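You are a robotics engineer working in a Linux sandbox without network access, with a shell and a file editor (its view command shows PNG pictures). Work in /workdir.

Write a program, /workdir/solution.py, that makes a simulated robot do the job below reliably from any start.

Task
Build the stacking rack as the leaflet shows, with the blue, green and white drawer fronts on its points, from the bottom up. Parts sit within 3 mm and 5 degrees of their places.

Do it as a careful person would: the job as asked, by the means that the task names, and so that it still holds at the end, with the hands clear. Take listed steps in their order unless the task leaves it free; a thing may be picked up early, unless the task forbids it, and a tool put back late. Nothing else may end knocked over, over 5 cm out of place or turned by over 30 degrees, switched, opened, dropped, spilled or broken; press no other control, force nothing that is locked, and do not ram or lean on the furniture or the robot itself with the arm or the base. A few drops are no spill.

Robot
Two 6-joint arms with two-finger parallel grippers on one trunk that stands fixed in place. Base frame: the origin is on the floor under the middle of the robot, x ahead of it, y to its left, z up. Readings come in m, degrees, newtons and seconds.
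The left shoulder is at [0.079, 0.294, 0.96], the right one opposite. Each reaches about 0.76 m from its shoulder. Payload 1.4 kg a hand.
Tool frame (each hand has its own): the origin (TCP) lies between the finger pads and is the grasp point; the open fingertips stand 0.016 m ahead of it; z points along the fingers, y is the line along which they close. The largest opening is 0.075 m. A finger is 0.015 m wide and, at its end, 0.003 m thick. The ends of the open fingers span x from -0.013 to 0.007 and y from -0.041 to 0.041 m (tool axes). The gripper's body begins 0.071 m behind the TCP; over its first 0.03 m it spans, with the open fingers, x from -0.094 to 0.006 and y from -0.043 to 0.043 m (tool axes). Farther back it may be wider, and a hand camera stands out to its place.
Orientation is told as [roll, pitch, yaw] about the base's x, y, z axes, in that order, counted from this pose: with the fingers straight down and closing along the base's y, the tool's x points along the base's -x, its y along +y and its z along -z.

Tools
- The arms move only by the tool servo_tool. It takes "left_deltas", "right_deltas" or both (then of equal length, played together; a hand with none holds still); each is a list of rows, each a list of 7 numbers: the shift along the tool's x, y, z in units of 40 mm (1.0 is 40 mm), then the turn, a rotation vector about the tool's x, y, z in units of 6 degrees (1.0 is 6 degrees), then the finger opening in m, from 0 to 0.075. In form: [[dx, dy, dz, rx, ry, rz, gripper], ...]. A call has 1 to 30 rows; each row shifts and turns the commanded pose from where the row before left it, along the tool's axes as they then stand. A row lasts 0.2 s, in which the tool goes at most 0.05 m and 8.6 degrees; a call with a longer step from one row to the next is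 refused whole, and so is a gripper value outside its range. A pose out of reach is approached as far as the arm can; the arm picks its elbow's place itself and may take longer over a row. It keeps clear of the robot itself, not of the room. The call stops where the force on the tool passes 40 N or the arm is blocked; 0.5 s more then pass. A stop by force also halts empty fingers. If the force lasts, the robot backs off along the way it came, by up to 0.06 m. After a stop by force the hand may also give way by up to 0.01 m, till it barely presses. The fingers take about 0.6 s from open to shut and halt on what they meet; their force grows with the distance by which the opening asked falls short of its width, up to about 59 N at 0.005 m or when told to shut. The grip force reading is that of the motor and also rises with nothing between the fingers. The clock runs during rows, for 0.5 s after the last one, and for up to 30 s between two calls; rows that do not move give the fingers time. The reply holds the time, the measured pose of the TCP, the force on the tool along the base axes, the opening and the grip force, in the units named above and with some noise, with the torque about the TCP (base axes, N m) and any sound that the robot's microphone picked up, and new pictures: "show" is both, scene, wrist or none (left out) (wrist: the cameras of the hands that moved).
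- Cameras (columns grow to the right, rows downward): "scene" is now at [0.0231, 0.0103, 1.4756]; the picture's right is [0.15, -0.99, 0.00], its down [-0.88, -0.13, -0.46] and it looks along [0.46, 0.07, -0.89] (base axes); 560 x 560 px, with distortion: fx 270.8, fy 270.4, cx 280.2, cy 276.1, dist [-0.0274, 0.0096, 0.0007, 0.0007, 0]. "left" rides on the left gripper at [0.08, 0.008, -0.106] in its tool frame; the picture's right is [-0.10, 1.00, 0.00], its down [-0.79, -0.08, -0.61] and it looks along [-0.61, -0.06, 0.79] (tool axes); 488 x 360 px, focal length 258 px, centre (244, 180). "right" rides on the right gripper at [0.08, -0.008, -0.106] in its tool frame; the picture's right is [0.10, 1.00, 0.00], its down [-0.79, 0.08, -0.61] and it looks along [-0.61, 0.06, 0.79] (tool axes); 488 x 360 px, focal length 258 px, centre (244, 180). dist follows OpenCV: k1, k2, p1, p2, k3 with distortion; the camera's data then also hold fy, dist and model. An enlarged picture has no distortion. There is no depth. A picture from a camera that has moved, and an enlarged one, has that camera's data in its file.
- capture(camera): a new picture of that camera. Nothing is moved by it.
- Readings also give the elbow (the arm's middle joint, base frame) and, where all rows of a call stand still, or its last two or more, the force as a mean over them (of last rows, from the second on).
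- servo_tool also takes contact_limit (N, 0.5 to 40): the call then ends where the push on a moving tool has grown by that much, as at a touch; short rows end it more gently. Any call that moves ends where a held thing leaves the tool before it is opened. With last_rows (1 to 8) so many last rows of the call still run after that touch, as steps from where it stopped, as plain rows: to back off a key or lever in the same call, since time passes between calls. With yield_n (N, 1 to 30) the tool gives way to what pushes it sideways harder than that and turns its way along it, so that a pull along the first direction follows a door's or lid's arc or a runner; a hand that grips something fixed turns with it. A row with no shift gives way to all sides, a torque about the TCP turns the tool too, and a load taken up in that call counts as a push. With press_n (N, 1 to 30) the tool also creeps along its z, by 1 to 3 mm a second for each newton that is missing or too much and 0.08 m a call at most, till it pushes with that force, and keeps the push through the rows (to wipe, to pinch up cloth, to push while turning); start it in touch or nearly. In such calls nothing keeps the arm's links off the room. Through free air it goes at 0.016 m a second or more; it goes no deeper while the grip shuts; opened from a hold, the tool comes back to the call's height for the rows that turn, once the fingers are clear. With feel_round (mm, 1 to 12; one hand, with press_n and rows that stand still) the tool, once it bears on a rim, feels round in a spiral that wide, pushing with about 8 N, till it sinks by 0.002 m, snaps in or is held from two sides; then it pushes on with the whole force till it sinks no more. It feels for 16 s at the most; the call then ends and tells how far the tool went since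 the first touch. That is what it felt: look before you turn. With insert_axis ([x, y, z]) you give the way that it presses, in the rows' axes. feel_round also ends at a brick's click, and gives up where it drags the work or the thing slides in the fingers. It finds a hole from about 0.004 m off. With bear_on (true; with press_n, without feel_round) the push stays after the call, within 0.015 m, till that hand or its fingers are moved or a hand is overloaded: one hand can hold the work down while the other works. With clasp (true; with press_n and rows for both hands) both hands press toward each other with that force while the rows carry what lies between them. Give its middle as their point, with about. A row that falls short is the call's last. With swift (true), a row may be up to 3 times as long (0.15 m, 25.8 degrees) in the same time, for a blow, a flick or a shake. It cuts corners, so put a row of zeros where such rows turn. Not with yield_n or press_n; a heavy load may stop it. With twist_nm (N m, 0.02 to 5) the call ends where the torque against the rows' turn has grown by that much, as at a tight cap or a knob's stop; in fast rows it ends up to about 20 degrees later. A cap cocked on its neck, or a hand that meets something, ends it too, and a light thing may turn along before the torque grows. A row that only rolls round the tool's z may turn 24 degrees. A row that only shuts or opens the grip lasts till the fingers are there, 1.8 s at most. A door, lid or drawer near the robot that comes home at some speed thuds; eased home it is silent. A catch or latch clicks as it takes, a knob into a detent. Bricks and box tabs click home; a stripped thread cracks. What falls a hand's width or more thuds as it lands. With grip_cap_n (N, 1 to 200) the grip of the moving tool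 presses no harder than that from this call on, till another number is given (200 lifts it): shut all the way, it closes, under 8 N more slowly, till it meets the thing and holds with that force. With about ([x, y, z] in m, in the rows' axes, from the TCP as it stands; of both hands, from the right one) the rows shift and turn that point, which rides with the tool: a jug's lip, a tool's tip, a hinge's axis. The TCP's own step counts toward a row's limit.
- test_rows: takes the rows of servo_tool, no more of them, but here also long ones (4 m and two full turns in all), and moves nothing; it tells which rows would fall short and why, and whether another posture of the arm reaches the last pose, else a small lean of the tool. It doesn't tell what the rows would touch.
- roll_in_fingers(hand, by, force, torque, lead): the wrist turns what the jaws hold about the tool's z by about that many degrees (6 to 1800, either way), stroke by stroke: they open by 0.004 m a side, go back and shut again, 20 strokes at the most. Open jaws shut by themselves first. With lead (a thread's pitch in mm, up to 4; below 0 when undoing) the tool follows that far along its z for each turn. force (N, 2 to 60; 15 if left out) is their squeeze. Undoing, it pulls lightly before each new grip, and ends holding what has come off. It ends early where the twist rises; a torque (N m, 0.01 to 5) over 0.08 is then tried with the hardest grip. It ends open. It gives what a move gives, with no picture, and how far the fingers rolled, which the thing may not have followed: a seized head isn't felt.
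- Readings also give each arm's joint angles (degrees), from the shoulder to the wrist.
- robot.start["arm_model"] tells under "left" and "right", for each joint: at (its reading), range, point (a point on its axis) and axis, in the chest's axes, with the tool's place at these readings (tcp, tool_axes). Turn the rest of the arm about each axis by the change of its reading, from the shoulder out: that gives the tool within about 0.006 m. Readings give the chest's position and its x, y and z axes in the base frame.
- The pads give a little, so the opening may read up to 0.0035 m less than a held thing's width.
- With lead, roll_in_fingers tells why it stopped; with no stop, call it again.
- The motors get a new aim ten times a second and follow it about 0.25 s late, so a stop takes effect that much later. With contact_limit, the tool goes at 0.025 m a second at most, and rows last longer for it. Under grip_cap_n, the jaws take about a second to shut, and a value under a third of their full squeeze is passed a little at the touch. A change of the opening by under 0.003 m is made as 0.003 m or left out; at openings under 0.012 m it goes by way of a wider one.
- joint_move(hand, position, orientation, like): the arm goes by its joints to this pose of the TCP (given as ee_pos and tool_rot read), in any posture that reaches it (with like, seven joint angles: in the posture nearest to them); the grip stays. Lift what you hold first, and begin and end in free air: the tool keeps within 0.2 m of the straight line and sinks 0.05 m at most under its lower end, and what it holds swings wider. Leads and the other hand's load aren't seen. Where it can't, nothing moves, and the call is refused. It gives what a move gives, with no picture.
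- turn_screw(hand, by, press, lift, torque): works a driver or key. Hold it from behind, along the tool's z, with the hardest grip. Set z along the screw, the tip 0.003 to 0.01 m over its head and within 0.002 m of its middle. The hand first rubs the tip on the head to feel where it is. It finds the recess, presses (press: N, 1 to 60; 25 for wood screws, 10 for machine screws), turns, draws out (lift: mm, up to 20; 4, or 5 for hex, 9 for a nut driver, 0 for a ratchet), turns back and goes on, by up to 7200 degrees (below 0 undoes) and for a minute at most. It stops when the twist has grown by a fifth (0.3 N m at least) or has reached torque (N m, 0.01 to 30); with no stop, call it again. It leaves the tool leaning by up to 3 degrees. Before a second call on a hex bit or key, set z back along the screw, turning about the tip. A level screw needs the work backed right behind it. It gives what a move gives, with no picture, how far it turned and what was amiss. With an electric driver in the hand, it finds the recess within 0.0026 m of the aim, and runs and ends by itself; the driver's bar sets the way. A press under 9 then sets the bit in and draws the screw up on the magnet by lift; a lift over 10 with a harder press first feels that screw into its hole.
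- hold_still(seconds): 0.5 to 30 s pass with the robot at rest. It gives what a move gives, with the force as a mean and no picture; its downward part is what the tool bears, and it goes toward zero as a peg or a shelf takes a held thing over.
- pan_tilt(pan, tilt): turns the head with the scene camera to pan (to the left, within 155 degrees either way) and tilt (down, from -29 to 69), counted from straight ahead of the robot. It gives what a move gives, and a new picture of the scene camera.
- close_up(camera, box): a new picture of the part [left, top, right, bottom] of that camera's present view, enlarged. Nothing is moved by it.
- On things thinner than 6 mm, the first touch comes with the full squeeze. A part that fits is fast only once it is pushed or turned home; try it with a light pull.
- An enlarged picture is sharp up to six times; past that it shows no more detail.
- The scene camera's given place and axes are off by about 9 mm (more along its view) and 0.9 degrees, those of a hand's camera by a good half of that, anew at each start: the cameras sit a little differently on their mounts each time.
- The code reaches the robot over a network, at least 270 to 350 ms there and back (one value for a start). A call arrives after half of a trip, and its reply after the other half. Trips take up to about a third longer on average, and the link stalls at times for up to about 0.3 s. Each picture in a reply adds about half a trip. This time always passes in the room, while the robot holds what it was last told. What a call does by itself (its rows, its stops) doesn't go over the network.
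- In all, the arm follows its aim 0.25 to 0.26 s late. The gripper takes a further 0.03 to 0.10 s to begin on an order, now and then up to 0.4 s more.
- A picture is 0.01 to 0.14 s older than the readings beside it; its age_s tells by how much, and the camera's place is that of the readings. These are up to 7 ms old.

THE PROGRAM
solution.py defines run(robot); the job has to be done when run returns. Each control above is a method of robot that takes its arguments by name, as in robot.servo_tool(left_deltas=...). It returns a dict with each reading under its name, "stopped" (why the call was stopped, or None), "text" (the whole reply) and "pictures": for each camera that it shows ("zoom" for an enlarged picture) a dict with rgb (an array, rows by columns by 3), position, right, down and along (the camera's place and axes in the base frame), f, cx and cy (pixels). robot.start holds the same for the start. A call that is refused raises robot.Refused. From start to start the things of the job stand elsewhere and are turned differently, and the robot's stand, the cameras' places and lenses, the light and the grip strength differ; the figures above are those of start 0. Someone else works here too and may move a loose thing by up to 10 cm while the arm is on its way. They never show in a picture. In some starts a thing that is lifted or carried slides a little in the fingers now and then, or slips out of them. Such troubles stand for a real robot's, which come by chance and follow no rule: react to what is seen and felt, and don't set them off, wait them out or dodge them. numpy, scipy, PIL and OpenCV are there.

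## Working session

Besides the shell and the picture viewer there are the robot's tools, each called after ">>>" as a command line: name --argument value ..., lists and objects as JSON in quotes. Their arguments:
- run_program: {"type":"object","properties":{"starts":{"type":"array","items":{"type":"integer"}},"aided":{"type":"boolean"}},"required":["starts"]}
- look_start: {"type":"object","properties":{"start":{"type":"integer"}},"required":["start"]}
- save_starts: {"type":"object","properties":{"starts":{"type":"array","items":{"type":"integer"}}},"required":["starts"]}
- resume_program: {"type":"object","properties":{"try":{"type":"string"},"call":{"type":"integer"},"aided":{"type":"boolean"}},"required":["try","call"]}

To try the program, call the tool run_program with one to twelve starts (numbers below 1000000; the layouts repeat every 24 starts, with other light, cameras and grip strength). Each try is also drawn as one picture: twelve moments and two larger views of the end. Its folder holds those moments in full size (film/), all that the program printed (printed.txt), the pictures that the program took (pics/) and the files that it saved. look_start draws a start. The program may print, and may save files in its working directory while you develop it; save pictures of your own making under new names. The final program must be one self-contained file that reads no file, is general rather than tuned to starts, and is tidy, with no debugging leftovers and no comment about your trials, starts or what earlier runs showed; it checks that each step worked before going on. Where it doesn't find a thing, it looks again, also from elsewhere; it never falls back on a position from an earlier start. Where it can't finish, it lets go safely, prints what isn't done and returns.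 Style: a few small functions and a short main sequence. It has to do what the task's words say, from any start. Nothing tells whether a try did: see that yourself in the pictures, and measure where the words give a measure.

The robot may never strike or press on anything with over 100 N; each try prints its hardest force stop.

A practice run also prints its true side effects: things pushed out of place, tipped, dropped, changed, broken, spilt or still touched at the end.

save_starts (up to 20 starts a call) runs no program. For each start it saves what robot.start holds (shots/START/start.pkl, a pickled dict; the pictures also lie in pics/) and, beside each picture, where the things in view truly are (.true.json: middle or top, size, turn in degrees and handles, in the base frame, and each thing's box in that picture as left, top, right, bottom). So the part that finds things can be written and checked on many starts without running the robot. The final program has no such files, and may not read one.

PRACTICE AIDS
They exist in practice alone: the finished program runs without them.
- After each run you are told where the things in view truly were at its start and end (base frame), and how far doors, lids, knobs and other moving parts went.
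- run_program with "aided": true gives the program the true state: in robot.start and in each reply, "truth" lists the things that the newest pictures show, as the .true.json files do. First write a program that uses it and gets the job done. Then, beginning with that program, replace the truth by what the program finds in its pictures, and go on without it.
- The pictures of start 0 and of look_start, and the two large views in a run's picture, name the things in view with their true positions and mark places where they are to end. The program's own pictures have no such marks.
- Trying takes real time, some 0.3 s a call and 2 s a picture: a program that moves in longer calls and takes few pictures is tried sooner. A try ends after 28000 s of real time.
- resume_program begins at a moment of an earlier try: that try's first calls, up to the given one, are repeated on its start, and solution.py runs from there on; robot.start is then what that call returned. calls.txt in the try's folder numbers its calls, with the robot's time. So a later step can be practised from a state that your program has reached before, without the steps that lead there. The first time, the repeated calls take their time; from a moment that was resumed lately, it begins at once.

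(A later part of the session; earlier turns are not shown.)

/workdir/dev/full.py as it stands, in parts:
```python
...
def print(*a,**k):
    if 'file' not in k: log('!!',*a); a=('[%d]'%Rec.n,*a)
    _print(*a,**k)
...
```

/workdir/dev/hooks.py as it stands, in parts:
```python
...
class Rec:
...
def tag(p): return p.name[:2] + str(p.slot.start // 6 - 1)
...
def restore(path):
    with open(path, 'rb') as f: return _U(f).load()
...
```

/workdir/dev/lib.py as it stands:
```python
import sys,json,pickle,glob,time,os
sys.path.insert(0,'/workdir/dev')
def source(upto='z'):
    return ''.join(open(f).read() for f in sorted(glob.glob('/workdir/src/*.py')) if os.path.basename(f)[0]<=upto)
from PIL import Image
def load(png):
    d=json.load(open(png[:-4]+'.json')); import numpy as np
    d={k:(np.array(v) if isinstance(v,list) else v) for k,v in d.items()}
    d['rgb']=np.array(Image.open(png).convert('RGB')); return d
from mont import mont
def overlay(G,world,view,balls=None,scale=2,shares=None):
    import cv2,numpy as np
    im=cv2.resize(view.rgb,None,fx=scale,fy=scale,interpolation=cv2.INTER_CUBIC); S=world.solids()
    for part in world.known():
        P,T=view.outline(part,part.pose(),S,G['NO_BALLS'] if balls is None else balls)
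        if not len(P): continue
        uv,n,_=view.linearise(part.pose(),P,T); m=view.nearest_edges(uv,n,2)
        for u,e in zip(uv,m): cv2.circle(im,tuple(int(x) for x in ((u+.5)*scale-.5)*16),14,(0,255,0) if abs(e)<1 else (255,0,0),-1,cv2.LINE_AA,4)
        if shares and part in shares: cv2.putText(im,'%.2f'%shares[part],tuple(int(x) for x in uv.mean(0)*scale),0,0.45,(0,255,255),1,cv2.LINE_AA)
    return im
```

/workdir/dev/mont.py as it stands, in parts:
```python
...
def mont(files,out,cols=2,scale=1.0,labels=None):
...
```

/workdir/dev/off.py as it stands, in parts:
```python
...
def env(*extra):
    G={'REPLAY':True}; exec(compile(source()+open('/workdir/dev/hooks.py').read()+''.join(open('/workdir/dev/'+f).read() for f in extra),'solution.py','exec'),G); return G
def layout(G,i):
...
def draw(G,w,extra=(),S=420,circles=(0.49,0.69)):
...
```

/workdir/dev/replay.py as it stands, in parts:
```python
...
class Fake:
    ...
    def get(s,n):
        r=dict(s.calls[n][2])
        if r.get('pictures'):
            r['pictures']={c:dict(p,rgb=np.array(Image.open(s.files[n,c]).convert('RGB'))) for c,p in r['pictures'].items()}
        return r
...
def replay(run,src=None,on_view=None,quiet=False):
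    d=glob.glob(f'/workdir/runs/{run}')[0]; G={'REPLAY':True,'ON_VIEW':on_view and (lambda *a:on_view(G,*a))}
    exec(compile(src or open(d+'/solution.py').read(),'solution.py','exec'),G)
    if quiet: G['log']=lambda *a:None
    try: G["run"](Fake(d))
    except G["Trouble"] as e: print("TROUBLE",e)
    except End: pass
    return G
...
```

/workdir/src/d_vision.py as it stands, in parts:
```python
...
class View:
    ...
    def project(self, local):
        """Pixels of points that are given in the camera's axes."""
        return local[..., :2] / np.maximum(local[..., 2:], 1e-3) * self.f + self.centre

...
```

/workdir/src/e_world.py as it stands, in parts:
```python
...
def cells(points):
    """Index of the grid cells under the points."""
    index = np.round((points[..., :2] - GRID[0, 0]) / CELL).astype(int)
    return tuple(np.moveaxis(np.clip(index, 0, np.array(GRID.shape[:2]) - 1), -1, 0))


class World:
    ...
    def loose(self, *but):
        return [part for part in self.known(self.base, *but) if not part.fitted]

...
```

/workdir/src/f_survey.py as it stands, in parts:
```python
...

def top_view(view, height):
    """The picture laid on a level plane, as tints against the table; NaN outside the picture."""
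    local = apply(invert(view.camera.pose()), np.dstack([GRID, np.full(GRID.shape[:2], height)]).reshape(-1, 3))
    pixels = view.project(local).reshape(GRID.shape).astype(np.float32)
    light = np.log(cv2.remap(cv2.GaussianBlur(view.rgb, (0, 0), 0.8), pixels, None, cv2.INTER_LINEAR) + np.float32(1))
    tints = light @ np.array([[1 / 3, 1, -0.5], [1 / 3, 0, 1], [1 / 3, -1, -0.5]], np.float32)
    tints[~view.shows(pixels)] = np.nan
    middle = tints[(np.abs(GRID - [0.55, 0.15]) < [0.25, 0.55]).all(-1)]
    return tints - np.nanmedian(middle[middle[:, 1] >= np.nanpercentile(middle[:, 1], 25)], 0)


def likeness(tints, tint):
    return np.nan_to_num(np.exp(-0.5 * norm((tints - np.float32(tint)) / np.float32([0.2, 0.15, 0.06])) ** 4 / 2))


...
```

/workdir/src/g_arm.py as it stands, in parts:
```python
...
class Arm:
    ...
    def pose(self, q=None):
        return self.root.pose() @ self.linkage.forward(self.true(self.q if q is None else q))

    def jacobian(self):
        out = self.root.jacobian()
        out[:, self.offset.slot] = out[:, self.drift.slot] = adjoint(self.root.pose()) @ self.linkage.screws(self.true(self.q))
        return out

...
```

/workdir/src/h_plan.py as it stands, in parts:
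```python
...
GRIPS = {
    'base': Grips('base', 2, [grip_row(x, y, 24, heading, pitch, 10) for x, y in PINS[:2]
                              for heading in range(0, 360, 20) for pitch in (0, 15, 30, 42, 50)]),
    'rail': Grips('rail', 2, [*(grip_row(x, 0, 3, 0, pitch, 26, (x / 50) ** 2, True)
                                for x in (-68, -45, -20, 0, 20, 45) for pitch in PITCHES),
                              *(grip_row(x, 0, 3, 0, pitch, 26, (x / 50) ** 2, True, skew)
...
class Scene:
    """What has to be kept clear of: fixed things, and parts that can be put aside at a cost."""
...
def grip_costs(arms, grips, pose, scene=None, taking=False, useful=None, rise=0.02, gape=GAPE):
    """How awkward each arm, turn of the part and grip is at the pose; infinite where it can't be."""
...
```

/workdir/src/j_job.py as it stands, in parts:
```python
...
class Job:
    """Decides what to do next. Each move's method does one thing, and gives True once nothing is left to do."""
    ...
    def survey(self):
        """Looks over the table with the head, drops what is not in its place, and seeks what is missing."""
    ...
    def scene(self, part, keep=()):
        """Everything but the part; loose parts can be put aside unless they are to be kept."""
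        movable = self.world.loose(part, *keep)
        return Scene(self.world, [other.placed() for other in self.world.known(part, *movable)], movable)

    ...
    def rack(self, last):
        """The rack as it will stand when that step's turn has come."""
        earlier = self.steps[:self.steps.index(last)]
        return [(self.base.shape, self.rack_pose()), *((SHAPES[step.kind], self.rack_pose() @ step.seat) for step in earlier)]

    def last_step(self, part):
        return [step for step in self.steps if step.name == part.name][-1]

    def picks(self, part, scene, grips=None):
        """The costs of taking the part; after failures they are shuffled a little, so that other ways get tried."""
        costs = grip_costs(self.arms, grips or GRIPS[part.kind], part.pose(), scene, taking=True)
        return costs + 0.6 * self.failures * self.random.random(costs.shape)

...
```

View /workdir/v/a.png

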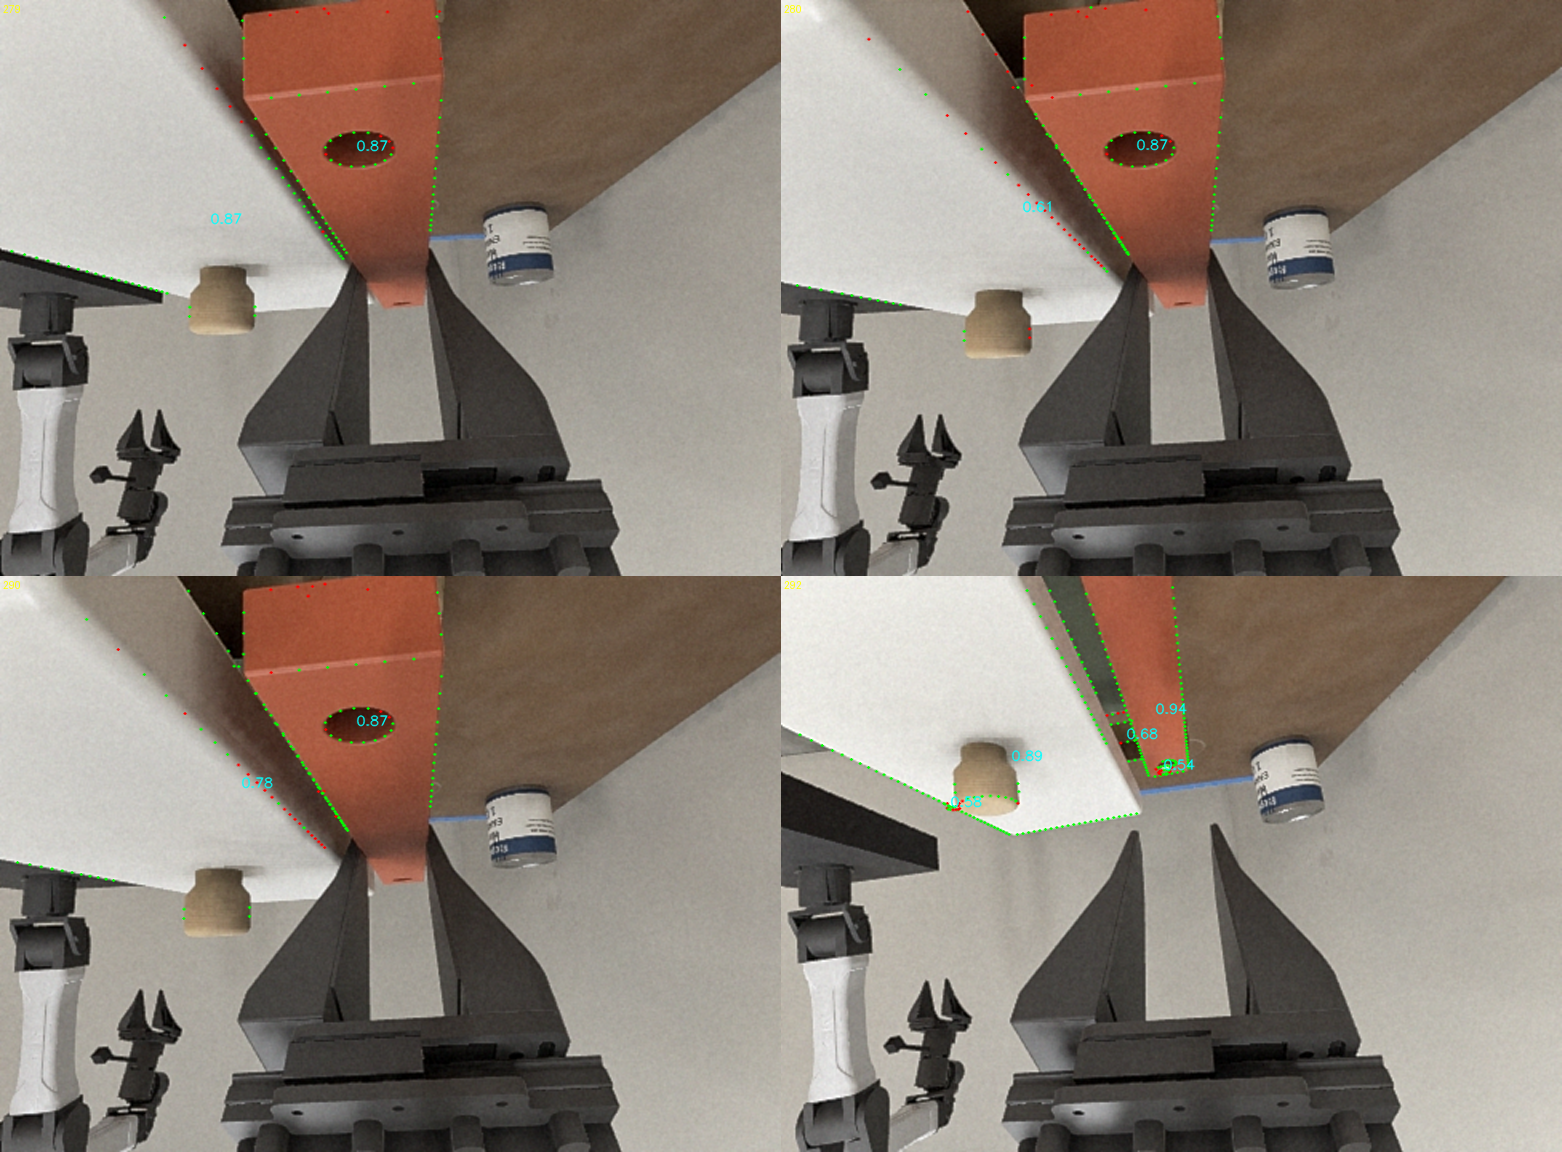

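```bash
cd /workdir/dev; cat > tr.py <<'E'
"""tr.py RUN n n ... : truth of things near the rack, in the base's axes"""
from replay import *
f=Fake(glob.glob('/workdir/runs/'+sys.argv[1])[0]); base=None
want=set(map(int,sys.argv[2:]))
for n,c in enumerate(f.calls):
    t=c[2].get('truth') or []
    if n in want: print(n,json.dumps(t)[:1500])
E
python3 tr.py 016_start97 280 292
```

```text
280 [{"name": "rack base", "centre": [0.493, 0.191, 0.764], "size": [0.23, 0.176, 0.048], "yaw": -84.0, "tilt": 0, "foot_top_z": [0.74, 0.788]}, {"name": "pointed rail", "centre": [0.484, 0.275, 0.771], "size": [0.026, 0.158, 0.022], "yaw": -84.0, "tilt": 0, "foot_top_z": [0.76, 0.782]}, {"name": "pointed rail", "centre": [0.502, 0.106, 0.771], "size": [0.026, 0.158, 0.022], "yaw": 96.0, "tilt": 0, "foot_top_z": [0.76, 0.782]}, {"name": "blue slab front", "centre": [0.494, 0.191, 0.803], "size": [0.24, 0.09, 0.042], "yaw": -84.0, "tilt": 0, "foot_top_z": [0.782, 0.824]}, {"name": "rack post", "centre": [0.566, 0.113, 0.817], "size": [0.022, 0.022, 0.09], "yaw": -15.0, "tilt": 0, "foot_top_z": [0.772, 0.862]}, {"name": "rack post", "centre": [0.42, 0.268, 0.817], "size": [0.022, 0.022, 0.09], "yaw": -22.0, "tilt": 0, "foot_top_z": [0.772, 0.862]}, {"name": "rack post", "centre": [0.439, 0.1, 0.891], "size": [0.022, 0.022, 0.09], "yaw": -103.0, "tilt": 0, "foot_top_z": [0.846, 0.936]}, {"name": "rack post", "centre": [0.439, 0.099, 0.817], "size": [0.022, 0.022, 0.09], "yaw": -37.0, "tilt": 0, "foot_top_z": [0.772, 0.862]}, {"name": "pointed rail", "centre": [0.502, 0.107, 0.919], "size": [0.026, 0.158, 0.022], "yaw": 96.0, "tilt": 0, "foot_top_z": [0.908, 0.93]}, {"name": "pointed rail", "centre": [0.503, 0.106, 0.845], "size": [0.026, 0.158, 0.022], "yaw": 96.0, "tilt": 0, "foot_top_z":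 [0.834, 0.856]}, {"name": "green slab front", "centre": [0.493, 0.189, 0.877], "size": [0.24, 
292 [{"name": "rack base", "centre": [0.493, 0.191, 0.764], "size": [0.23, 0.176, 0.048], "yaw": -84.0, "tilt": 0, "foot_top_z": [0.74, 0.788]}, {"name": "pointed rail", "centre": [0.484, 0.275, 0.771], "size": [0.026, 0.158, 0.022], "yaw": -84.0, "tilt": 0, "foot_top_z": [0.76, 0.782]}, {"name": "pointed rail", "centre": [0.502, 0.106, 0.771], "size": [0.026, 0.158, 0.022], "yaw": 96.0, "tilt": 0, "foot_top_z": [0.76, 0.782]}, {"name": "blue slab front", "centre": [0.494, 0.191, 0.803], "size": [0.24, 0.09, 0.042], "yaw": -84.0, "tilt": 0, "foot_top_z": [0.782, 0.824]}, {"name": "rack post", "centre": [0.566, 0.113, 0.817], "size": [0.022, 0.022, 0.09], "yaw": -15.0, "tilt": 0, "foot_top_z": [0.772, 0.862]}, {"name": "rack post", "centre": [0.42, 0.268, 0.817], "size": [0.022, 0.022, 0.09], "yaw": -22.0, "tilt": 0, "foot_top_z": [0.772, 0.862]}, {"name": "rack post", "centre": [0.439, 0.1, 0.891], "size": [0.022, 0.022, 0.09], "yaw": -103.0, "tilt": 0, "foot_top_z": [0.846, 0.936]}, {"name": "rack post", "centre": [0.439, 0.099, 0.817], "size": [0.022, 0.022, 0.09], "yaw": -37.0, "tilt": 0, "foot_top_z": [0.772, 0.862]}, {"name": "pointed rail", "centre": [0.502, 0.106, 0.919], "size": [0.026, 0.158, 0.022], "yaw": 96.0, "tilt": 0, "foot_top_z": [0.908, 0.93]}, {"name": "pointed rail", "centre": [0.503, 0.106, 0.845], "size": [0.026, 0.158, 0.022], "yaw": 96.0, "tilt": 0, "foot_top_z": [0.834, 0.856]}, {"name": "green slab front", "centre": [0.493, 0.189, 0.877], "size": [0.24, 
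```

```bash
cd /workdir/dev; cat > tr.py <<'E'
"""tr.py RUN n n ... : truth of things near the rack, in the base's axes"""
from replay import *
f=Fake(glob.glob('/workdir/runs/'+sys.argv[1])[0]); base=None
want=set(map(int,sys.argv[2:]))
for n,c in enumerate(f.calls):
    t=c[2].get('truth') or []
    if n in want: print(n,len(t),[(o['name'][:12],o['centre'],o['yaw'],o['tilt']) for o in t if not any(k in o['name'] for k in ('post','rail','blue','green'))])
E
python3 tr.py 016_start97 0 263 270 276 279 280 292 459;  ls ../runs/016_start97/pics | head; ls ../shots 2>/dev/null | head -3
```

```text
0 16 [('rack base', [0.511, 0.203, 0.764], -97.0, 0)]
263 16 [('rack base', [0.493, 0.191, 0.764], -84.0, 0)]
270 16 [('rack base', [0.493, 0.191, 0.764], -84.0, 0)]
276 16 [('rack base', [0.493, 0.191, 0.764], -84.0, 0)]
279 16 [('rack base', [0.493, 0.191, 0.764], -84.0, 0)]
280 16 [('rack base', [0.493, 0.191, 0.764], -84.0, 0)]
292 16 [('rack base', [0.493, 0.191, 0.764], -84.0, 0)]
459 16 [('rack base', [0.493, 0.19, 0.764], -84.0, 0)]
000_left.json
000_left.png
000_right.json
000_right.png
000_scene.json
000_scene.png
004_scene.json
004_scene.png
005_zoom.json
005_zoom.png
0
1
10
```

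```bash
cd /workdir/dev; cat > an1.py <<'E'
from replay import *
U=np.array([.001]*3+[np.pi/180]*3)
def on_view(G,w,view,balls,out):
    n=G['Rec'].n
    if n<263: return
    s=''
    for p in (w.parts[3],w.parts[5]):
        if p.parent is w.base:
            J=G['adjoint'](G['invert'](p.pose()))@(p.jacobian()-w.base.jacobian()); sd=np.sqrt(np.diag(J@w.belief.cov@J.T))/U
            s+=' %s %s sd %s'%(p.name,(p.local[:3,3]*1000).round(1),sd[:3].round(1))
    print(n,s,' '.join('%s:%.2f'%(G['tag'](p),v) for p,v in out.items()))
os.environ['UPTO']='320'
replay('016_start97',None,on_view,True)
E
python3 an1.py | cut -c1-230; SC=1.2 COLS=3 SHOW="264 270 277 293 307 318" python3 replay.py 016_start97
```

```text
[39] the base is not where it was expected
263  ti4:0.96 gr2:0.80 po12:0.87 bl1:0.91 ra10:0.90 po16:0.92 ti5:0.95 ra6:0.86 wh3:0.69
264  ra8:0.88 po17:0.80 gr2:0.85 ra7:0.71 ra9:0.88 wh3:0.67
265  po17:0.82 gr2:0.81 ra8:0.88 bl1:0.79 ra9:0.91 po14:0.78 po15:0.86 wh3:0.66
266  po17:0.85 gr2:0.85 ra8:0.89 bl1:0.80 ra9:0.90 wh3:0.66
267  po17:0.84 ra8:0.88 gr2:0.82 bl1:0.81 ra9:0.91 wh3:0.66
268  po17:0.84 gr2:0.79 ra8:0.88 bl1:0.86 ra9:0.95 po14:0.54 wh3:0.65
270  white front [ -0.   -0.7 189.6] sd [0.3 0.3 0.3] ra8:0.92 po17:0.83 po14:0.81 po15:0.84 gr2:0.91 wh3:0.80
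271  white front [ -0.   -0.8 189.6] sd [0.3 0.3 0.3] ti4:0.88 ba0:0.73 po13:0.94 po17:0.90 ra11:0.90 ra9:0.81 ti5:0.82
272  white front [ -0.   -0.8 189.6] sd [0.3 0.3 0.3] ti4:0.90 po13:0.85 ba0:0.68 po17:0.97 ra11:0.97 ra8:0.93 ra9:0.84 ti5:0.73
273  white front [ -0.   -0.7 189.6] sd [0.3 0.3 0.3] ti4:0.93 po13:0.77 ba0:0.78 po17:0.98 ra11:0.88 ra9:0.80 ti5:0.83
276  white front [ -0.   -0.8 189.6] sd [0.3 0.3 0.3] ti4:0.91 po13:0.85 ba0:0.68 ra9:0.87 po17:0.92 ra11:0.96 ra8:0.91 ti5:0.92
277  white front [ -0.1  -0.7 189.6] sd [0.2 0.2 0.3] wh3:0.92 ti5:0.85
278  white front [ -0.1  -0.7 189.7] sd [0.2 0.2 0.3] wh3:0.92 ti5:0.86
279  white front [ -0.   -0.7 189.7] sd [0.2 0.2 0.3] wh3:0.87 ti5:0.87
280  white front [ -0.1  -0.6 189.7] sd [0.2 0.2 0.3] wh3:0.61 ti5:0.87
281  white front [ -0.1  -0.7 189.7] sd [0.2 0.2 0.3] wh3:0.74 ti5:0.84
282  white front [ -0.1  -0.6 189.7] sd [0.2 0.2 0.3] wh3:0.80 ti5:0.88
283  white front [ -0.1  -0.7 189.7] sd [0.2 0.2 0.3] wh3:0.83 ti5:0.87
284  white front [ -0.1  -0.7 189.7] sd [0.2 0.2 0.3] wh3:0.83 ti5:0.85
285  white front [ -0.1  -0.7 189.7] sd [0.2 0.2 0.3] wh3:0.79 ti5:0.86
286  white front [ -0.1  -0.7 189.7] sd [0.2 0.2 0.3] wh3:0.91 ti5:0.87
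287  white front [ -0.1  -0.7 189.7] sd [0.2 0.2 0.3] wh3:0.73 ti5:0.87
288  white front [ -0.1  -0.7 189.7] sd [0.2 0.2 0.3] wh3:0.86 ti5:0.88
289  white front [ -0.1  -0.6 189.7] sd [0.2 0.2 0.3] wh3:0.91 ti5:0.88
290  white front [ -0.1  -0.6 189.8] sd [0.2 0.2 0.3] wh3:0.78 ti5:0.87
292  white front [ -0.   -0.2 190. ] sd [0.2 0.2 0.2] tie [ -0.9 -67.  177.5] sd [0.9 0.3 0.7] wh3:0.89 po14:0.54 ra8:0.68 po17:0.58 ti5:0.94
[292] the tie does not sit right
297  white front [ -0.   -0.3 190. ] sd [0.2 0.2 0.2] tie [ -0.9 -67.1 177.5] sd [0.9 0.3 0.7] ba0:0.80 bl1:0.79 po13:0.84 ra10:0.69 po15:0.86 po19:0.78 gr2:0.31 ra6:0.64 ti4:0.79
298  white front [  0.   -0.4 190. ] sd [0.2 0.2 0.2] tie [ -0.9 -67.1 177.5] sd [0.9 0.3 0.7] ba0:0.89 bl1:0.85 ra6:0.83 po19:0.90 ra10:0.77 ra11:0.36 po13:0.65 po15:0.85 ti4:0.80
299  white front [  0.   -0.4 190. ] sd [0.2 0.2 0.2] tie [ -0.9 -67.1 177.5] sd [0.9 0.3 0.7] ba0:0.86 bl1:0.83 ra6:0.81 po19:0.90 ra11:0.43 ra10:0.69 po15:0.78 ti4:0.82
302  white front [  0.   -0.4 190. ] sd [0.2 0.2 0.2] tie [ -0.9 -67.1 177.5] sd [0.9 0.3 0.7] ba0:0.85 bl1:0.92 ra6:0.81 ra11:0.47 ra10:0.67 po19:0.79 po13:0.63 po15:0.78 ti4:0.93
303  white front [  0.1  -0.3 190. ] sd [0.2 0.2 0.2] tie [ -0.9 -67.1 177.5] sd [0.9 0.3 0.7] ba0:0.76 bl1:0.47 gr2:0.87 ra11:0.44 po18:0.84 ra9:0.95 ti4:0.98
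304  white front [  0.1  -0.3 190. ] sd [0.2 0.2 0.2] tie [ -0.9 -67.1 177.5] sd [0.9 0.3 0.7] ba0:0.78 ra11:0.51 bl1:0.32 ra9:0.85 po18:0.87 ti4:0.98
305  white front [  0.1  -0.3 190. ] sd [0.2 0.2 0.2] tie [ -0.9 -67.1 177.5] sd [0.9 0.3 0.7] ba0:0.59 ra11:0.92 bl1:0.49 ra9:0.72 ti4:0.99
307  white front [  0.1  -0.3 190. ] sd [0.2 0.2 0.2] tie [ -0.9 -67.1 177.5] sd [0.9 0.3 0.7] ba0:0.75 bl1:0.39 gr2:0.89 ra11:0.62 ra9:0.90 po18:0.74 ti4:0.69
312  white front [  0.1  -0.3 190. ] sd [0.2 0.2 0.2] tie [ -0.9 -67.1 177.5] sd [0.9 0.3 0.7] ba0:0.61 bl1:0.81 ti4:0.95
313  white front [  0.1  -0.3 190. ] sd [0.2 0.2 0.2] tie [ -0.9 -67.  177.5] sd [0.9 0.3 0.7] ba0:0.98 bl1:0.48 ti4:0.88
314  white front [  0.1  -0.3 190. ] sd [0.2 0.2 0.2] tie [ -0.9 -67.  177.5] sd [0.9 0.3 0.7] gr2:0.62 ba0:0.71 po18:0.92 bl1:0.92 ra11:0.80 ti4:0.91
317  white front [  0.1  -0.3 190. ] sd [0.2 0.2 0.2] tie [ -0.9 -67.  177.5] sd [0.9 0.3 0.7] ba0:0.56 gr2:0.66 ra11:0.92 po18:0.91 bl1:0.84 ti4:0.84
318  white front [  0.1  -0.2 190.1] sd [0.2 0.2 0.2] tie [ -1.  -67.1 178.4] sd [0.9 0.3 0.4] wh3:0.79 ti5:0.79 ti4:0.86
319  white front [  0.2  -0.2 190.1] sd [0.2 0.2 0.2] tie [ -2.4 -67.1 178.5] sd [0.6 0.3 0.3] wh3:0.75 ti5:0.46 ti4:0.81
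320  white front [  0.2  -0.2 190.1] sd [0.2 0.2 0.2] tie [ -2.2 -67.1 178.6] sd [0.5 0.3 0.3] wh3:0.65 ti5:0.66 po15:0.28 ti4:0.87
[39] the base is not where it was expected
[292] the tie does not sit right
```

View /workdir/v/a.png

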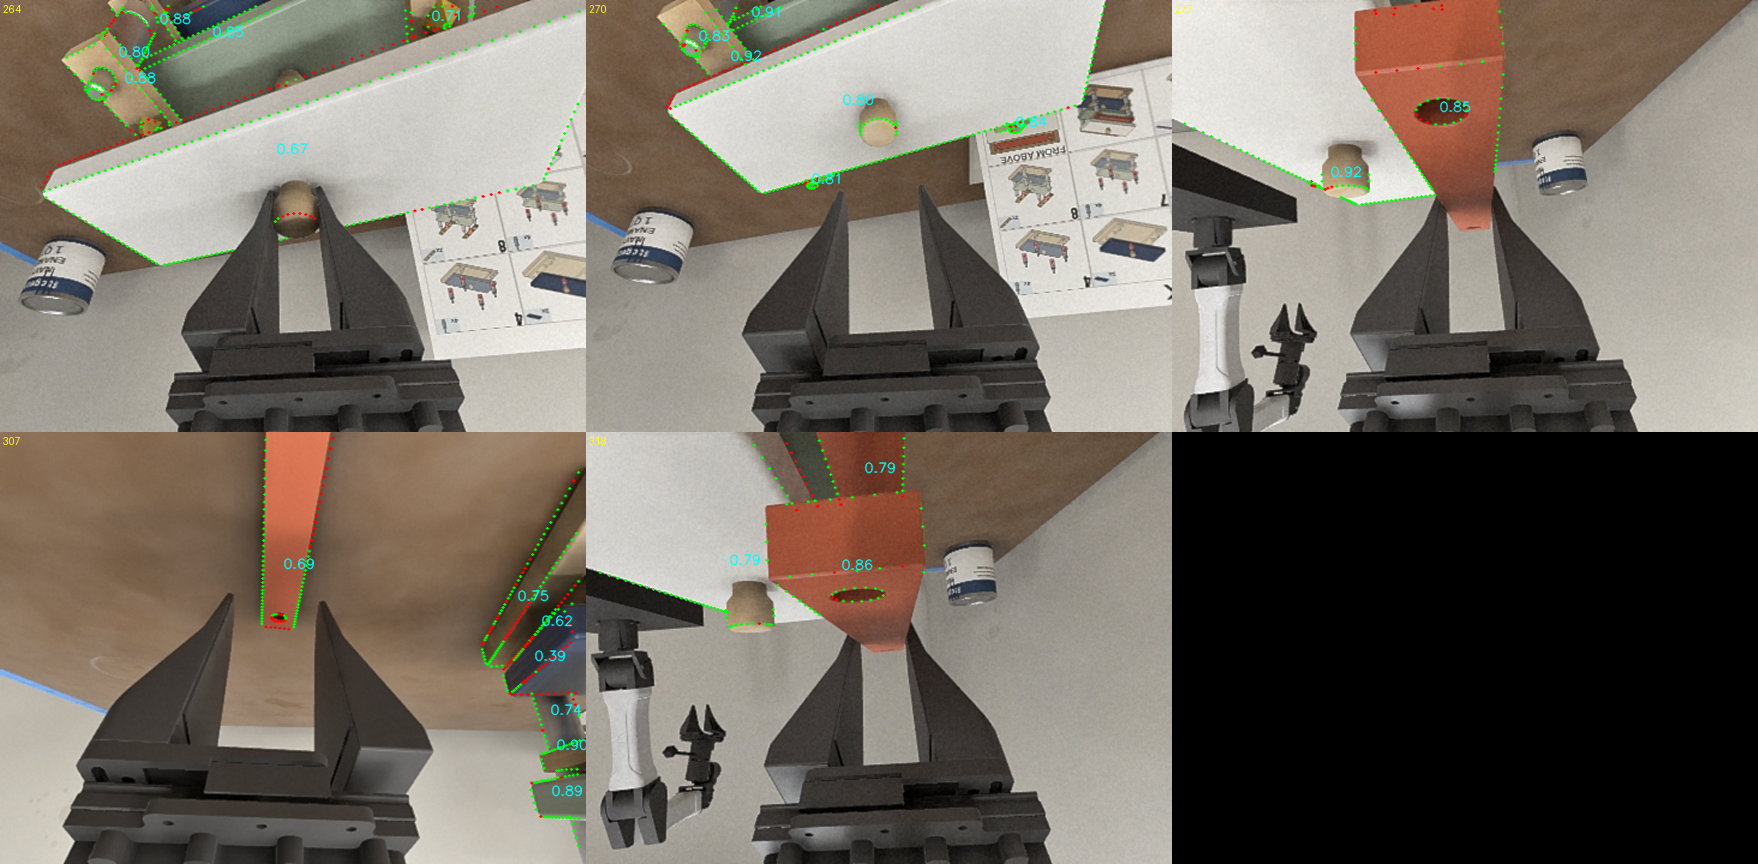

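```bash
cd /workdir/dev; sed -n '/^\[20\] >> drag/,/^\[47\] == fit/p' ../runs/016_start97/dev.log | cut -c1-200; grep -v "see cam\|misfit\|release" ../runs/016_start107/dev.log | cut -c1-150 | head -60; ls ../runs/016_start107/snap | tr '\n' ' '
cat > an2.py <<'E'
from off import *
G=env(); globals().update({k:v for k,v in G.items() if not k.startswith('__')})
job=restore(sys.argv[1]); w=job.world
for p in w.loose():
    sc=Scene(w,job.rack(job.last_step(p)))
    print(tag(p),p.pose()[:3,3].round(3),'later %.1f'%grip_costs(job.arms,GRIPS[p.kind],p.pose(),sc,taking=True).min(),'now %.1f'%job.picks(p,job.scene(p)).min(),'leeway %.3f'%w.leeway[cells(p.pose()[:3,3])])
mont([draw(G,w,S=700)],'/workdir/v/a.png',1,1,[0])
E
python3 an2.py $(ls ../runs/016_start107/snap/* | tail -7 | head -1)
```

```text
[20] >> drag [0.   0.01 0.  ] 33 t=70
[20] >> clasp left ba0 cost 1.2 skew 0 pitch 15 at [0.51 0.21 0.74] grip [85. 64. 41.] t=70
[21]   see cam3.2mm/0.39 gr2:0.82 bl1:0.92 *ba0:0.85
[22]   see cam0.4mm/0.18 gr2:0.81 bl1:0.84 *ba0:0.80
[39]   see cam1.1mm/0.11 bl1:0.96 gr2:0.80 wh3:0.86 *ba0:0.16
[39] !! the base is not where it was expected
[40] == survey done 0
[47]   see cam0.8mm/0.05 ba0:0.24 bl1:0.88 gr2:0.86 ra6:0.89 ra9:0.93 ti4:0.89 ti5:0.88 ra11:0.92 ra7:0.91 ra10:0.89 wh3:0.94 ra8:0.90 po14:0.80 po12:0.79 po15:0.79 po17:0.82 po18:0.79 po19:0.80 po13:
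[47] == move_base done 0
[47] == fit done 0
[0] == survey done 0
[20] == survey done 0
[27] == move_base done 0
[27] == survey done 0
[33] == fit done 0
[33] >> clasp left ra11 cost 0.2 skew 0 pitch 26 at [ 0.27 -0.02  0.74] grip [ 1. -0. 20.] t=0
[39] >> put ra11 [0.53 0.11 0.76] t=104
[50] == survey done 1
[58] == fit done 1
[58] >> clasp left ra8 cost 0.4 skew 0 pitch 42 at [ 0.57 -0.09  0.74] grip [ 6. -0. 19.] t=0
[65] >> put ra8 [0.45 0.26 0.76] t=175
[71] == survey done 2
[78] == fit done 2
[78] == survey done 2
[84] == rescue done 2
[84] == survey done 2
[90] == fit done 2
[90] >> clasp left bl1 cost 0.0 skew 0 pitch 18 at [0.42 0.54 0.74] grip [ 0.  0. 39.] t=0
[95] >> put bl1 [0.49 0.18 0.78] t=227
[101] == survey done 3
[108] == fit done 3
[108] == survey done 3
[114] == rescue done 3
[114] == survey done 3
[120] == fit done 3
[120] >> clasp left po17 cost 0.1 skew 0 pitch 26 at [ 0.37 -0.09  0.74] grip [ 0.  0. 52.] t=0
[128] >> put po17 [0.58 0.14 0.77] t=287
[136] == survey done 4
[144] == fit done 4
[144] >> clasp left po18 cost 0.0 skew 0 pitch 18 at [ 0.26 -0.19  0.74] grip [ 0.  0. 52.] t=0
[152] >> put po18 [0.47 0.08 0.77] t=349
[157] == fit done 5
[157] >> clasp left po16 cost 0.0 skew 0 pitch 26 at [ 0.43 -0.11  0.74] grip [ 0.  0. 52.] t=365
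[162] >> put po16 [0.5  0.29 0.77] t=380
[169] == fit done 6
[169] >> clasp left po13 cost 0.3 skew 0 pitch 42 at [ 0.35 -0.26  0.74] grip [ 0.  0. 51.] t=402
[175] >> put po13 [0.39 0.23 0.77] t=419
[180] == fit done 7
[180] == rescue done 7
[180] !! a post is out of reach
[181] == rescue done 7
[181] !! a post is out of reach
[182] == rescue done 7
[182] !! a post is out of reach
[183] == rescue done 7
[183] !! a post is out of reach
[184] == rescue done 7
[184] !! a post is out of reach
[185] == rescue done 7
[185] !! a post is out of reach
[186] == rescue done 7
[186] !! a post is out of reach
[186] Traceback (most recent call last):
  File "solution.py", line 1693, in run
    else: _run(robot)
          ~~~~^^^^^^^
  File "solution.py", line 1600, in run
    build(job)
    ~~~~~^^^^^
  File "solution.py", line 1608, in build
0000.pkl 0020.pkl 0027.pkl 0033.pkl 0050.pkl 0058.pkl 0071.pkl 0078.pkl 0084.pkl 0090.pkl 0101.pkl 0108.pkl 0114.pkl 0120.pkl 0136.pkl 0144.pkl 0157.pkl 0169.pkl 0180.pkl 0181.pkl 0182.pkl 0183.pkl 0184.pkl 0185.pkl 0186.pkl gr2 [0.55 0.47 0.74] later 0.0 now 0.0 leeway 0.164
wh3 [0.28 0.57 0.74] later 0.0 now 0.0 leeway 0.300
ti4 [0.31 0.23 0.74] later 0.2 now 0.1 leeway 0.300
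ti5 [0.26 0.25 0.74] later 0.1 now 0.1 leeway 0.300
ra6 [ 0.65 -0.23  0.74] later 0.8 now 0.8 leeway 0.149
ra7 [ 0.43 -0.37  0.74] later 0.1 now 0.1 leeway 0.300
ra9 [0.72 0.04 0.74] later 2.5 now 2.5 leeway 0.203
ra10 [ 0.33 -0.07  0.74] later 0.1 now 0.1 leeway 0.300
po12 [ 0.45 -0.22  0.74] later 0.0 now 0.0 leeway 0.300
po14 [ 0.5  -0.26  0.74] later 0.0 now 0.0 leeway 0.267
po15 [ 0.53 -0.2   0.74] later 0.0 now 0.0 leeway 0.264
po19 [0.61 0.14 0.74] later inf now inf leeway 0.154
```

View /workdir/v/a.png

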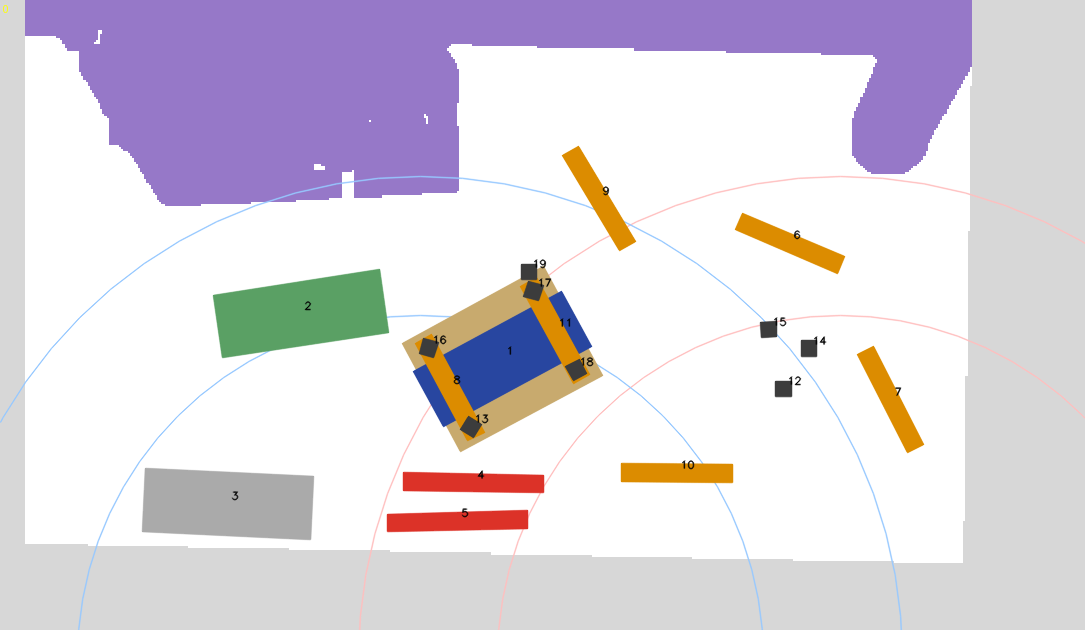

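```bash
cd /workdir/dev; cat > an3.py <<'E'
from replay import *
import cv2
src=source()+open('hooks.py').read()+'''
_try=try_pose
def try_pose(world,view,part,place,rest,balls):
    s,p=_try(world,view,part,place,rest,balls); global V,W; V,W=view,world
    if part.kind==KIND: print(place[:2,3].round(3),'%.2f'%s)
    return s,p
def run(robot):
    robot=Rec(robot); job=Job(robot); robot.servo_tool(left_deltas=0,show='none') ; robot.servo_tool(right_deltas=0,show='none')
    job.park=lambda *a:None; job.survey()
KIND=%r
'''.replace("%r",repr(sys.argv[2]))
G=replay(sys.argv[1],src,quiet=True); w,v=G['W'],G['V']
im=overlay(G,w,v,None,1)
t=G['top_view'](v,0.737+0.062); lk=G['likeness'](t,G['STEEL'])
x,y=float(sys.argv[3]),float(sys.argv[4]); uv=v.project(G['apply'](G['invert'](v.camera.pose()),np.array([[x,y,0.79]])))[0].astype(int)
c=G['cells'](np.array([x,y])); print(t[c[0]-3:c[0]+4,c[1]].round(2), w.inland[c])
crop=lambda a:cv2.resize(a[max(uv[1]-100,0):uv[1]+100,uv[0]-150:uv[0]+150],None,fx=2.5,fy=2.5,interpolation=cv2.INTER_CUBIC)
mont([crop(v.rgb),crop(im)],'/workdir/v/a.png',2,1,[0,1])
E
python3 an3.py 016_start107 post 0.262 -0.13
```

```text
[ 0.45 -0.22] 0.79
[ 0.35 -0.26] 0.79
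[ 0.5  -0.26] 0.80
[ 0.53 -0.2 ] 0.85
[ 0.44 -0.11] 0.74
[ 0.38 -0.09] 0.78
[0.68 0.47] 0.47
[ 0.89 -0.3 ] 0.14
[0.68 0.56] 0.44
[ 0.69 -0.48] 0.08
[ 0.81 -0.48] 0.08
[ 0.72 -0.36] 0.46
[ 0.26 -0.19] 0.77
[ 0.71 -0.48] 0.07
[ 0.73 -0.48] 0.06
[ 0.72 -0.48] 0.07
[0.3  0.84] 0.15
[0.49 0.83] 0.19
[0.9  0.21] 0.10
[ 0.75 -0.48] 0.06
[ 0.71 -0.35] 0.46
[ 0.8  -0.48] 0.08
[ 0.68 -0.48] 0.06
[ 0.79 -0.48] 0.07
[0.68 0.47] 0.47
[ 0.89 -0.3 ] 0.13
[0.68 0.56] 0.46
[ 0.68 -0.48] 0.06
[ 0.81 -0.48] 0.08
[ 0.72 -0.36] 0.46
[ 0.71 -0.48] 0.06
[ 0.69 -0.48] 0.07
[ 0.72 -0.48] 0.08
[ 0.73 -0.48] 0.06
[0.9  0.21] 0.10
[0.49 0.83] 0.19
[ 0.8  -0.48] 0.08
[ 0.79 -0.48] 0.07
[ 0.75 -0.48] 0.06
[ 0.77 -0.48] 0.09
[ 0.67 -0.48] 0.07
[[-0.17 -0.18 -0.01]
 [ 0.82 -0.54 -0.03]
 [ 0.83 -0.56 -0.03]
 [ 0.57 -0.56 -0.03]
 [ 0.65 -0.55 -0.02]
 [ 0.64 -0.54 -0.03]
 [ 0.66 -0.51 -0.03]] 0.060000002
```

View /workdir/v/a.png

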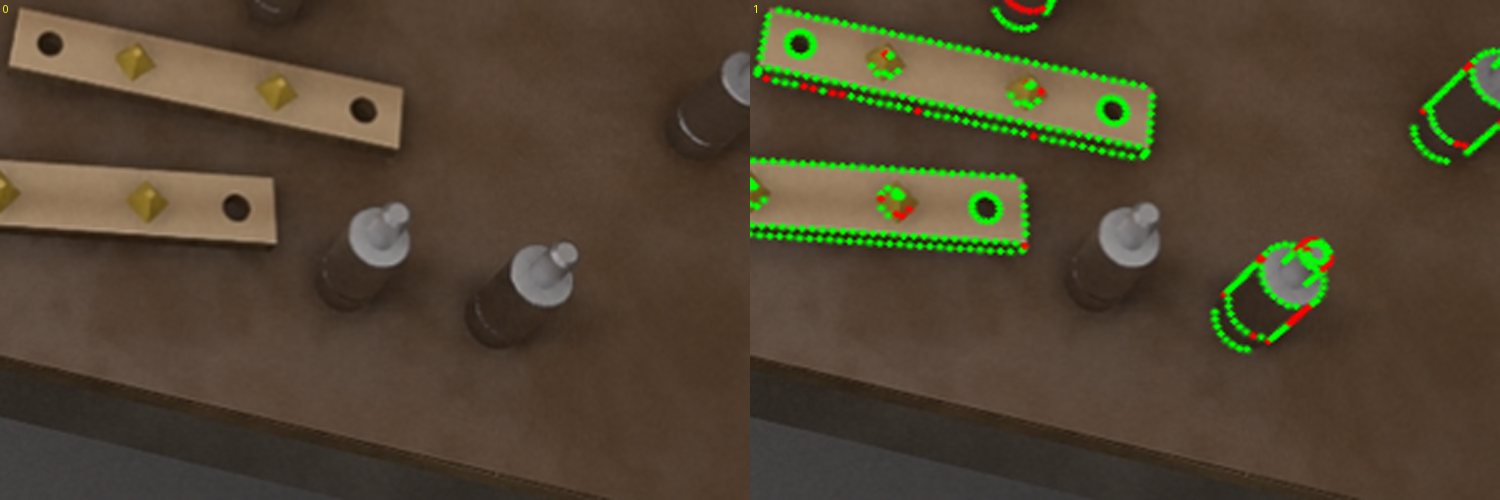

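```bash
cd /workdir/dev; cat base_exp.py sites.py; cat ../runs/01[0-2]*/printed.txt | head -30; cat ../runs/008*/printed.txt ../runs/009*/printed.txt | head
```

```text
import numpy as np, json, time
from scipy.spatial.transform import Rotation as Rot
DOWN=np.diag([-1.,1,-1])
def rpy(r,p,y): return Rot.from_euler('xyz',[r,p,y],degrees=True).as_matrix()@DOWN
def to_rpy(R): return Rot.from_matrix(R@DOWN).as_euler('xyz',degrees=True)
class Bot:
    def __init__(s,robot):
        s.robot=robot; s.last=robot.start; s.n=0; s.cmd={}
        s.f=open('log.jsonl','w')
        for h in('left','right'): s.cmd[h]=s.pose(h)
    def call(s,name,tag=None,**k):
        t=time.time()
        r=getattr(s.robot,name)(**k); s.n+=1
        if 'left_ee_pos' in r: s.last=r
        s.f.write(json.dumps(dict(n=s.n,name=name,tag=tag,args=k,dt=time.time()-t,r={a:b for a,b in r.items() if a not in('pictures','arm_model')}),default=lambda x:x.tolist())+'\n'); s.f.flush()
        return r
    def pose(s,h): return np.array(s.last[h+'_ee_pos']),rpy(*s.last[h+'_tool_rot'])
    def jm(s,h,p,o):
        r=s.call('joint_move',hand=h,position=list(p),orientation=list(o)); s.cmd[h]=(np.array(p,float),rpy(*o)); return r
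    def go(s,h,p,R=None,g=0.075,step=0.03,still=1,tag=None,**k):
        p0,R0=s.cmd[h]; R=R0 if R is None else R; p=np.array(p,float)
        rv=Rot.from_matrix(R0.T@R).as_rotvec()
        n=int(max(1,np.ceil(np.linalg.norm(p-p0)/step),np.ceil(np.degrees(np.linalg.norm(rv))/7)))
        rows=[];Rc=R0
        for i in range(n):
            rows.append([*(Rc.T@(p-p0)/n/0.04),*(np.degrees(rv)/n/6),g]); Rc=Rc@Rot.from_rotvec(rv/n).as_matrix()
        rows+=[[0,0,0,0,0,0,g]]*still
        while rows:
            r=s.call('servo_tool',tag=tag,**{h+'_deltas':[[float(x) for x in w] for w in rows[:30]]},**k); rows=rows[30:]
        s.cmd[h]=(p,R); pm,Rm=s.pose(h)
        print(s.n,tag,'cmd',p.round(4),'err mm',((pm-p)*1000).round(1),'deg',np.degrees(Rot.from_matrix(Rm@R.T).as_rotvec()).round(1),'F',r[h+'_force'],'w',r[h+'_grip_width'],r['stopped'])
        return r
from off import *
G=env(); globals().update({k:v for k,v in G.items() if not k.startswith('__')})
job=layout(G,1); w=job.world; w.leeway[:]=1; arm=job.arms[0]; arm.offset.value[:]=0
steps=[s for g in leaflet() for s in g]; P={p.name:p for p in w.parts}
for name,idx in (('tie',(17,18)),('rail3',(14,15)),('post2',(10,11,12,13)),('white',(16,))):
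  print(name, 'rows r; cols heading of long axis from radial 0..90')
  for r in np.arange(0.28,0.58,0.03):
    row=[]
    for h in range(0,91,15):
        T=shift(0.06+r,0.3,0.74)@turn(2,h*DEG); worst=0
        for i in idx:
            s=steps[i]; S=Solids([(w.base,T)]+[(P[o.name],T@o.seat) for o in steps[:max(idx)+1] if o is not s])
            c=grip_costs([arm],P[s.name],T@s.seat@shift(z=s.drop+(0.012 if name=='tie' else 0)),S,s.depth+0.014-s.drop-(0.012 if name=='tie' else 0),s.gape)+GRIPS[P[s.name].kind].costs
            worst=max(worst,c.min())
        row.append(worst)
    print('%.2f'%r,np.array(row).round(1))
2 None cmd [0.391 0.248 0.88 ] err mm [ 0.  -0.2  1.3] deg [ 0.1 -0.1  0.1] F [0.3, 0.0, 1.2] w 0.0 None
3 None cmd [0.391 0.248 0.8  ] err mm [ 0.3 -0.1  1.1] deg [ 0.  -0.3  0.1] F [0.6, -0.2, 1.4] w 0.0 None
4 None cmd [0.391 0.248 0.762] err mm [ 0.6 -0.8  0.7] deg [ 0.  -0.2  0. ] F [0.3, -1.2, -0.2] w 0.0 None
5 None cmd [0.461 0.248 0.762] err mm [-45.8   0.7   1.1] deg [ 0.7  9.6 -0.6] F [-9.0, 0.8, 9.6] w 0.0 None
6 None cmd [0.531 0.248 0.762] err mm [-24.1   1.9   1.3] deg [ 0.7  4.9 -0.2] F [-4.8, 1.5, 4.0] w 0.0 None
7 None cmd [0.491 0.248 0.9  ] err mm [-1.3 -0.3 -2.8] deg [0.  0.3 0. ] F [-3.1, 0.7, -0.3] w 0.0 None
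Traceback (most recent call last):
  File "solution.py", line 922, in run
    job.calibrate(arm); log(arm.side,'offset',arm.offset.value/DEG,'sd',np.sqrt(np.diag(w.belief.cov)[arm.offset.slot])/DEG,'table',w.table.pose()[2,3])
    ~~~~~~~~~~~~~^^^^^
  File "solution.py", line 880, in calibrate
    arm.look(arm.travel(arm.joints(pose), show=True), limit=0.7)
             ~~~~~~~~~~^^^^^^^^^^^^^^^^^^^^^^^^^^^^^
  File "solution.py", line 835, in travel
    return self.drive(self.route(goal, widest), opening, rest=2, show=show)
                      ~~~~~~~~~~^^^^^^^^^^^^^^
  File "solution.py", line 831, in route
    raise Trouble(f'the {self.side} arm has no clear path')
<run_path>.Trouble: the left arm has no clear path
3 tie cmd [0.4  0.26 0.84] err mm [0.9 0.5 1.2] deg [-0.1 -0.2 -0. ] F [0.7, 0.7, 0.1] w 0.0749 None
6 tie cmd [0.4 0.2 0.8] err mm [ 0.7 -0.9  2. ] deg [-0.1 -0.2  0.1] F [-0.6, -0.6, 1.0] w 0.0749 None
9 None cmd [0.4 0.4 0.9] err mm [-0.8  0.4 -0.9] deg [-0.   0.2  0.2] F [-1.3, -1.6, -1.7] w 0.0749 None
10 knob cmd [0.46  0.545 0.84 ] err mm [ 0.  -0.4  2.7] deg [ 0.1 -0.1  0.2] F [0.2, 0.2, 0.9] w 0.0749 None
13 knob cmd [0.58 0.55 0.83] err mm [-0.5  0.2  2.9] deg [ 0.1 -0.2  0.2] F [0.0, -0.2, 0.7] w 0.0749 None
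16 None cmd [0.4  0.2  0.92] err mm [-1.   0.3 -2.7] deg [ 0.1  0.3 -0. ] F [0.7, 0.2, -0.9] w 0.0749 None
17 rail cmd [0.36 0.   0.81] err mm [-0.9 -0.2  0.9] deg [ 0.   0.1 -0.1] F [0.0, 0.6, -0.1] w 0.0749 None
20 post cmd [ 0.3  -0.08  0.89] err mm [-0.1  0.9 -3.5] deg [ 0.1  0.5 -0. ] F [0.4, 0.4, -0.9] w 0.0749 None
23 None cmd [0.34 0.08 1.  ] err mm [ 0.   0.2 -2. ] deg [-0.   0.4 -0. ] F [0.7, -0.6, -0.7] w 0.0749 None
25 grip cmd [0.36 0.06 0.97] err mm [-0.5  1.7  1. ] deg [-0.   0.4 -0.1] F [-1.1, 0.9, 0.4] w 0.0749 None
```

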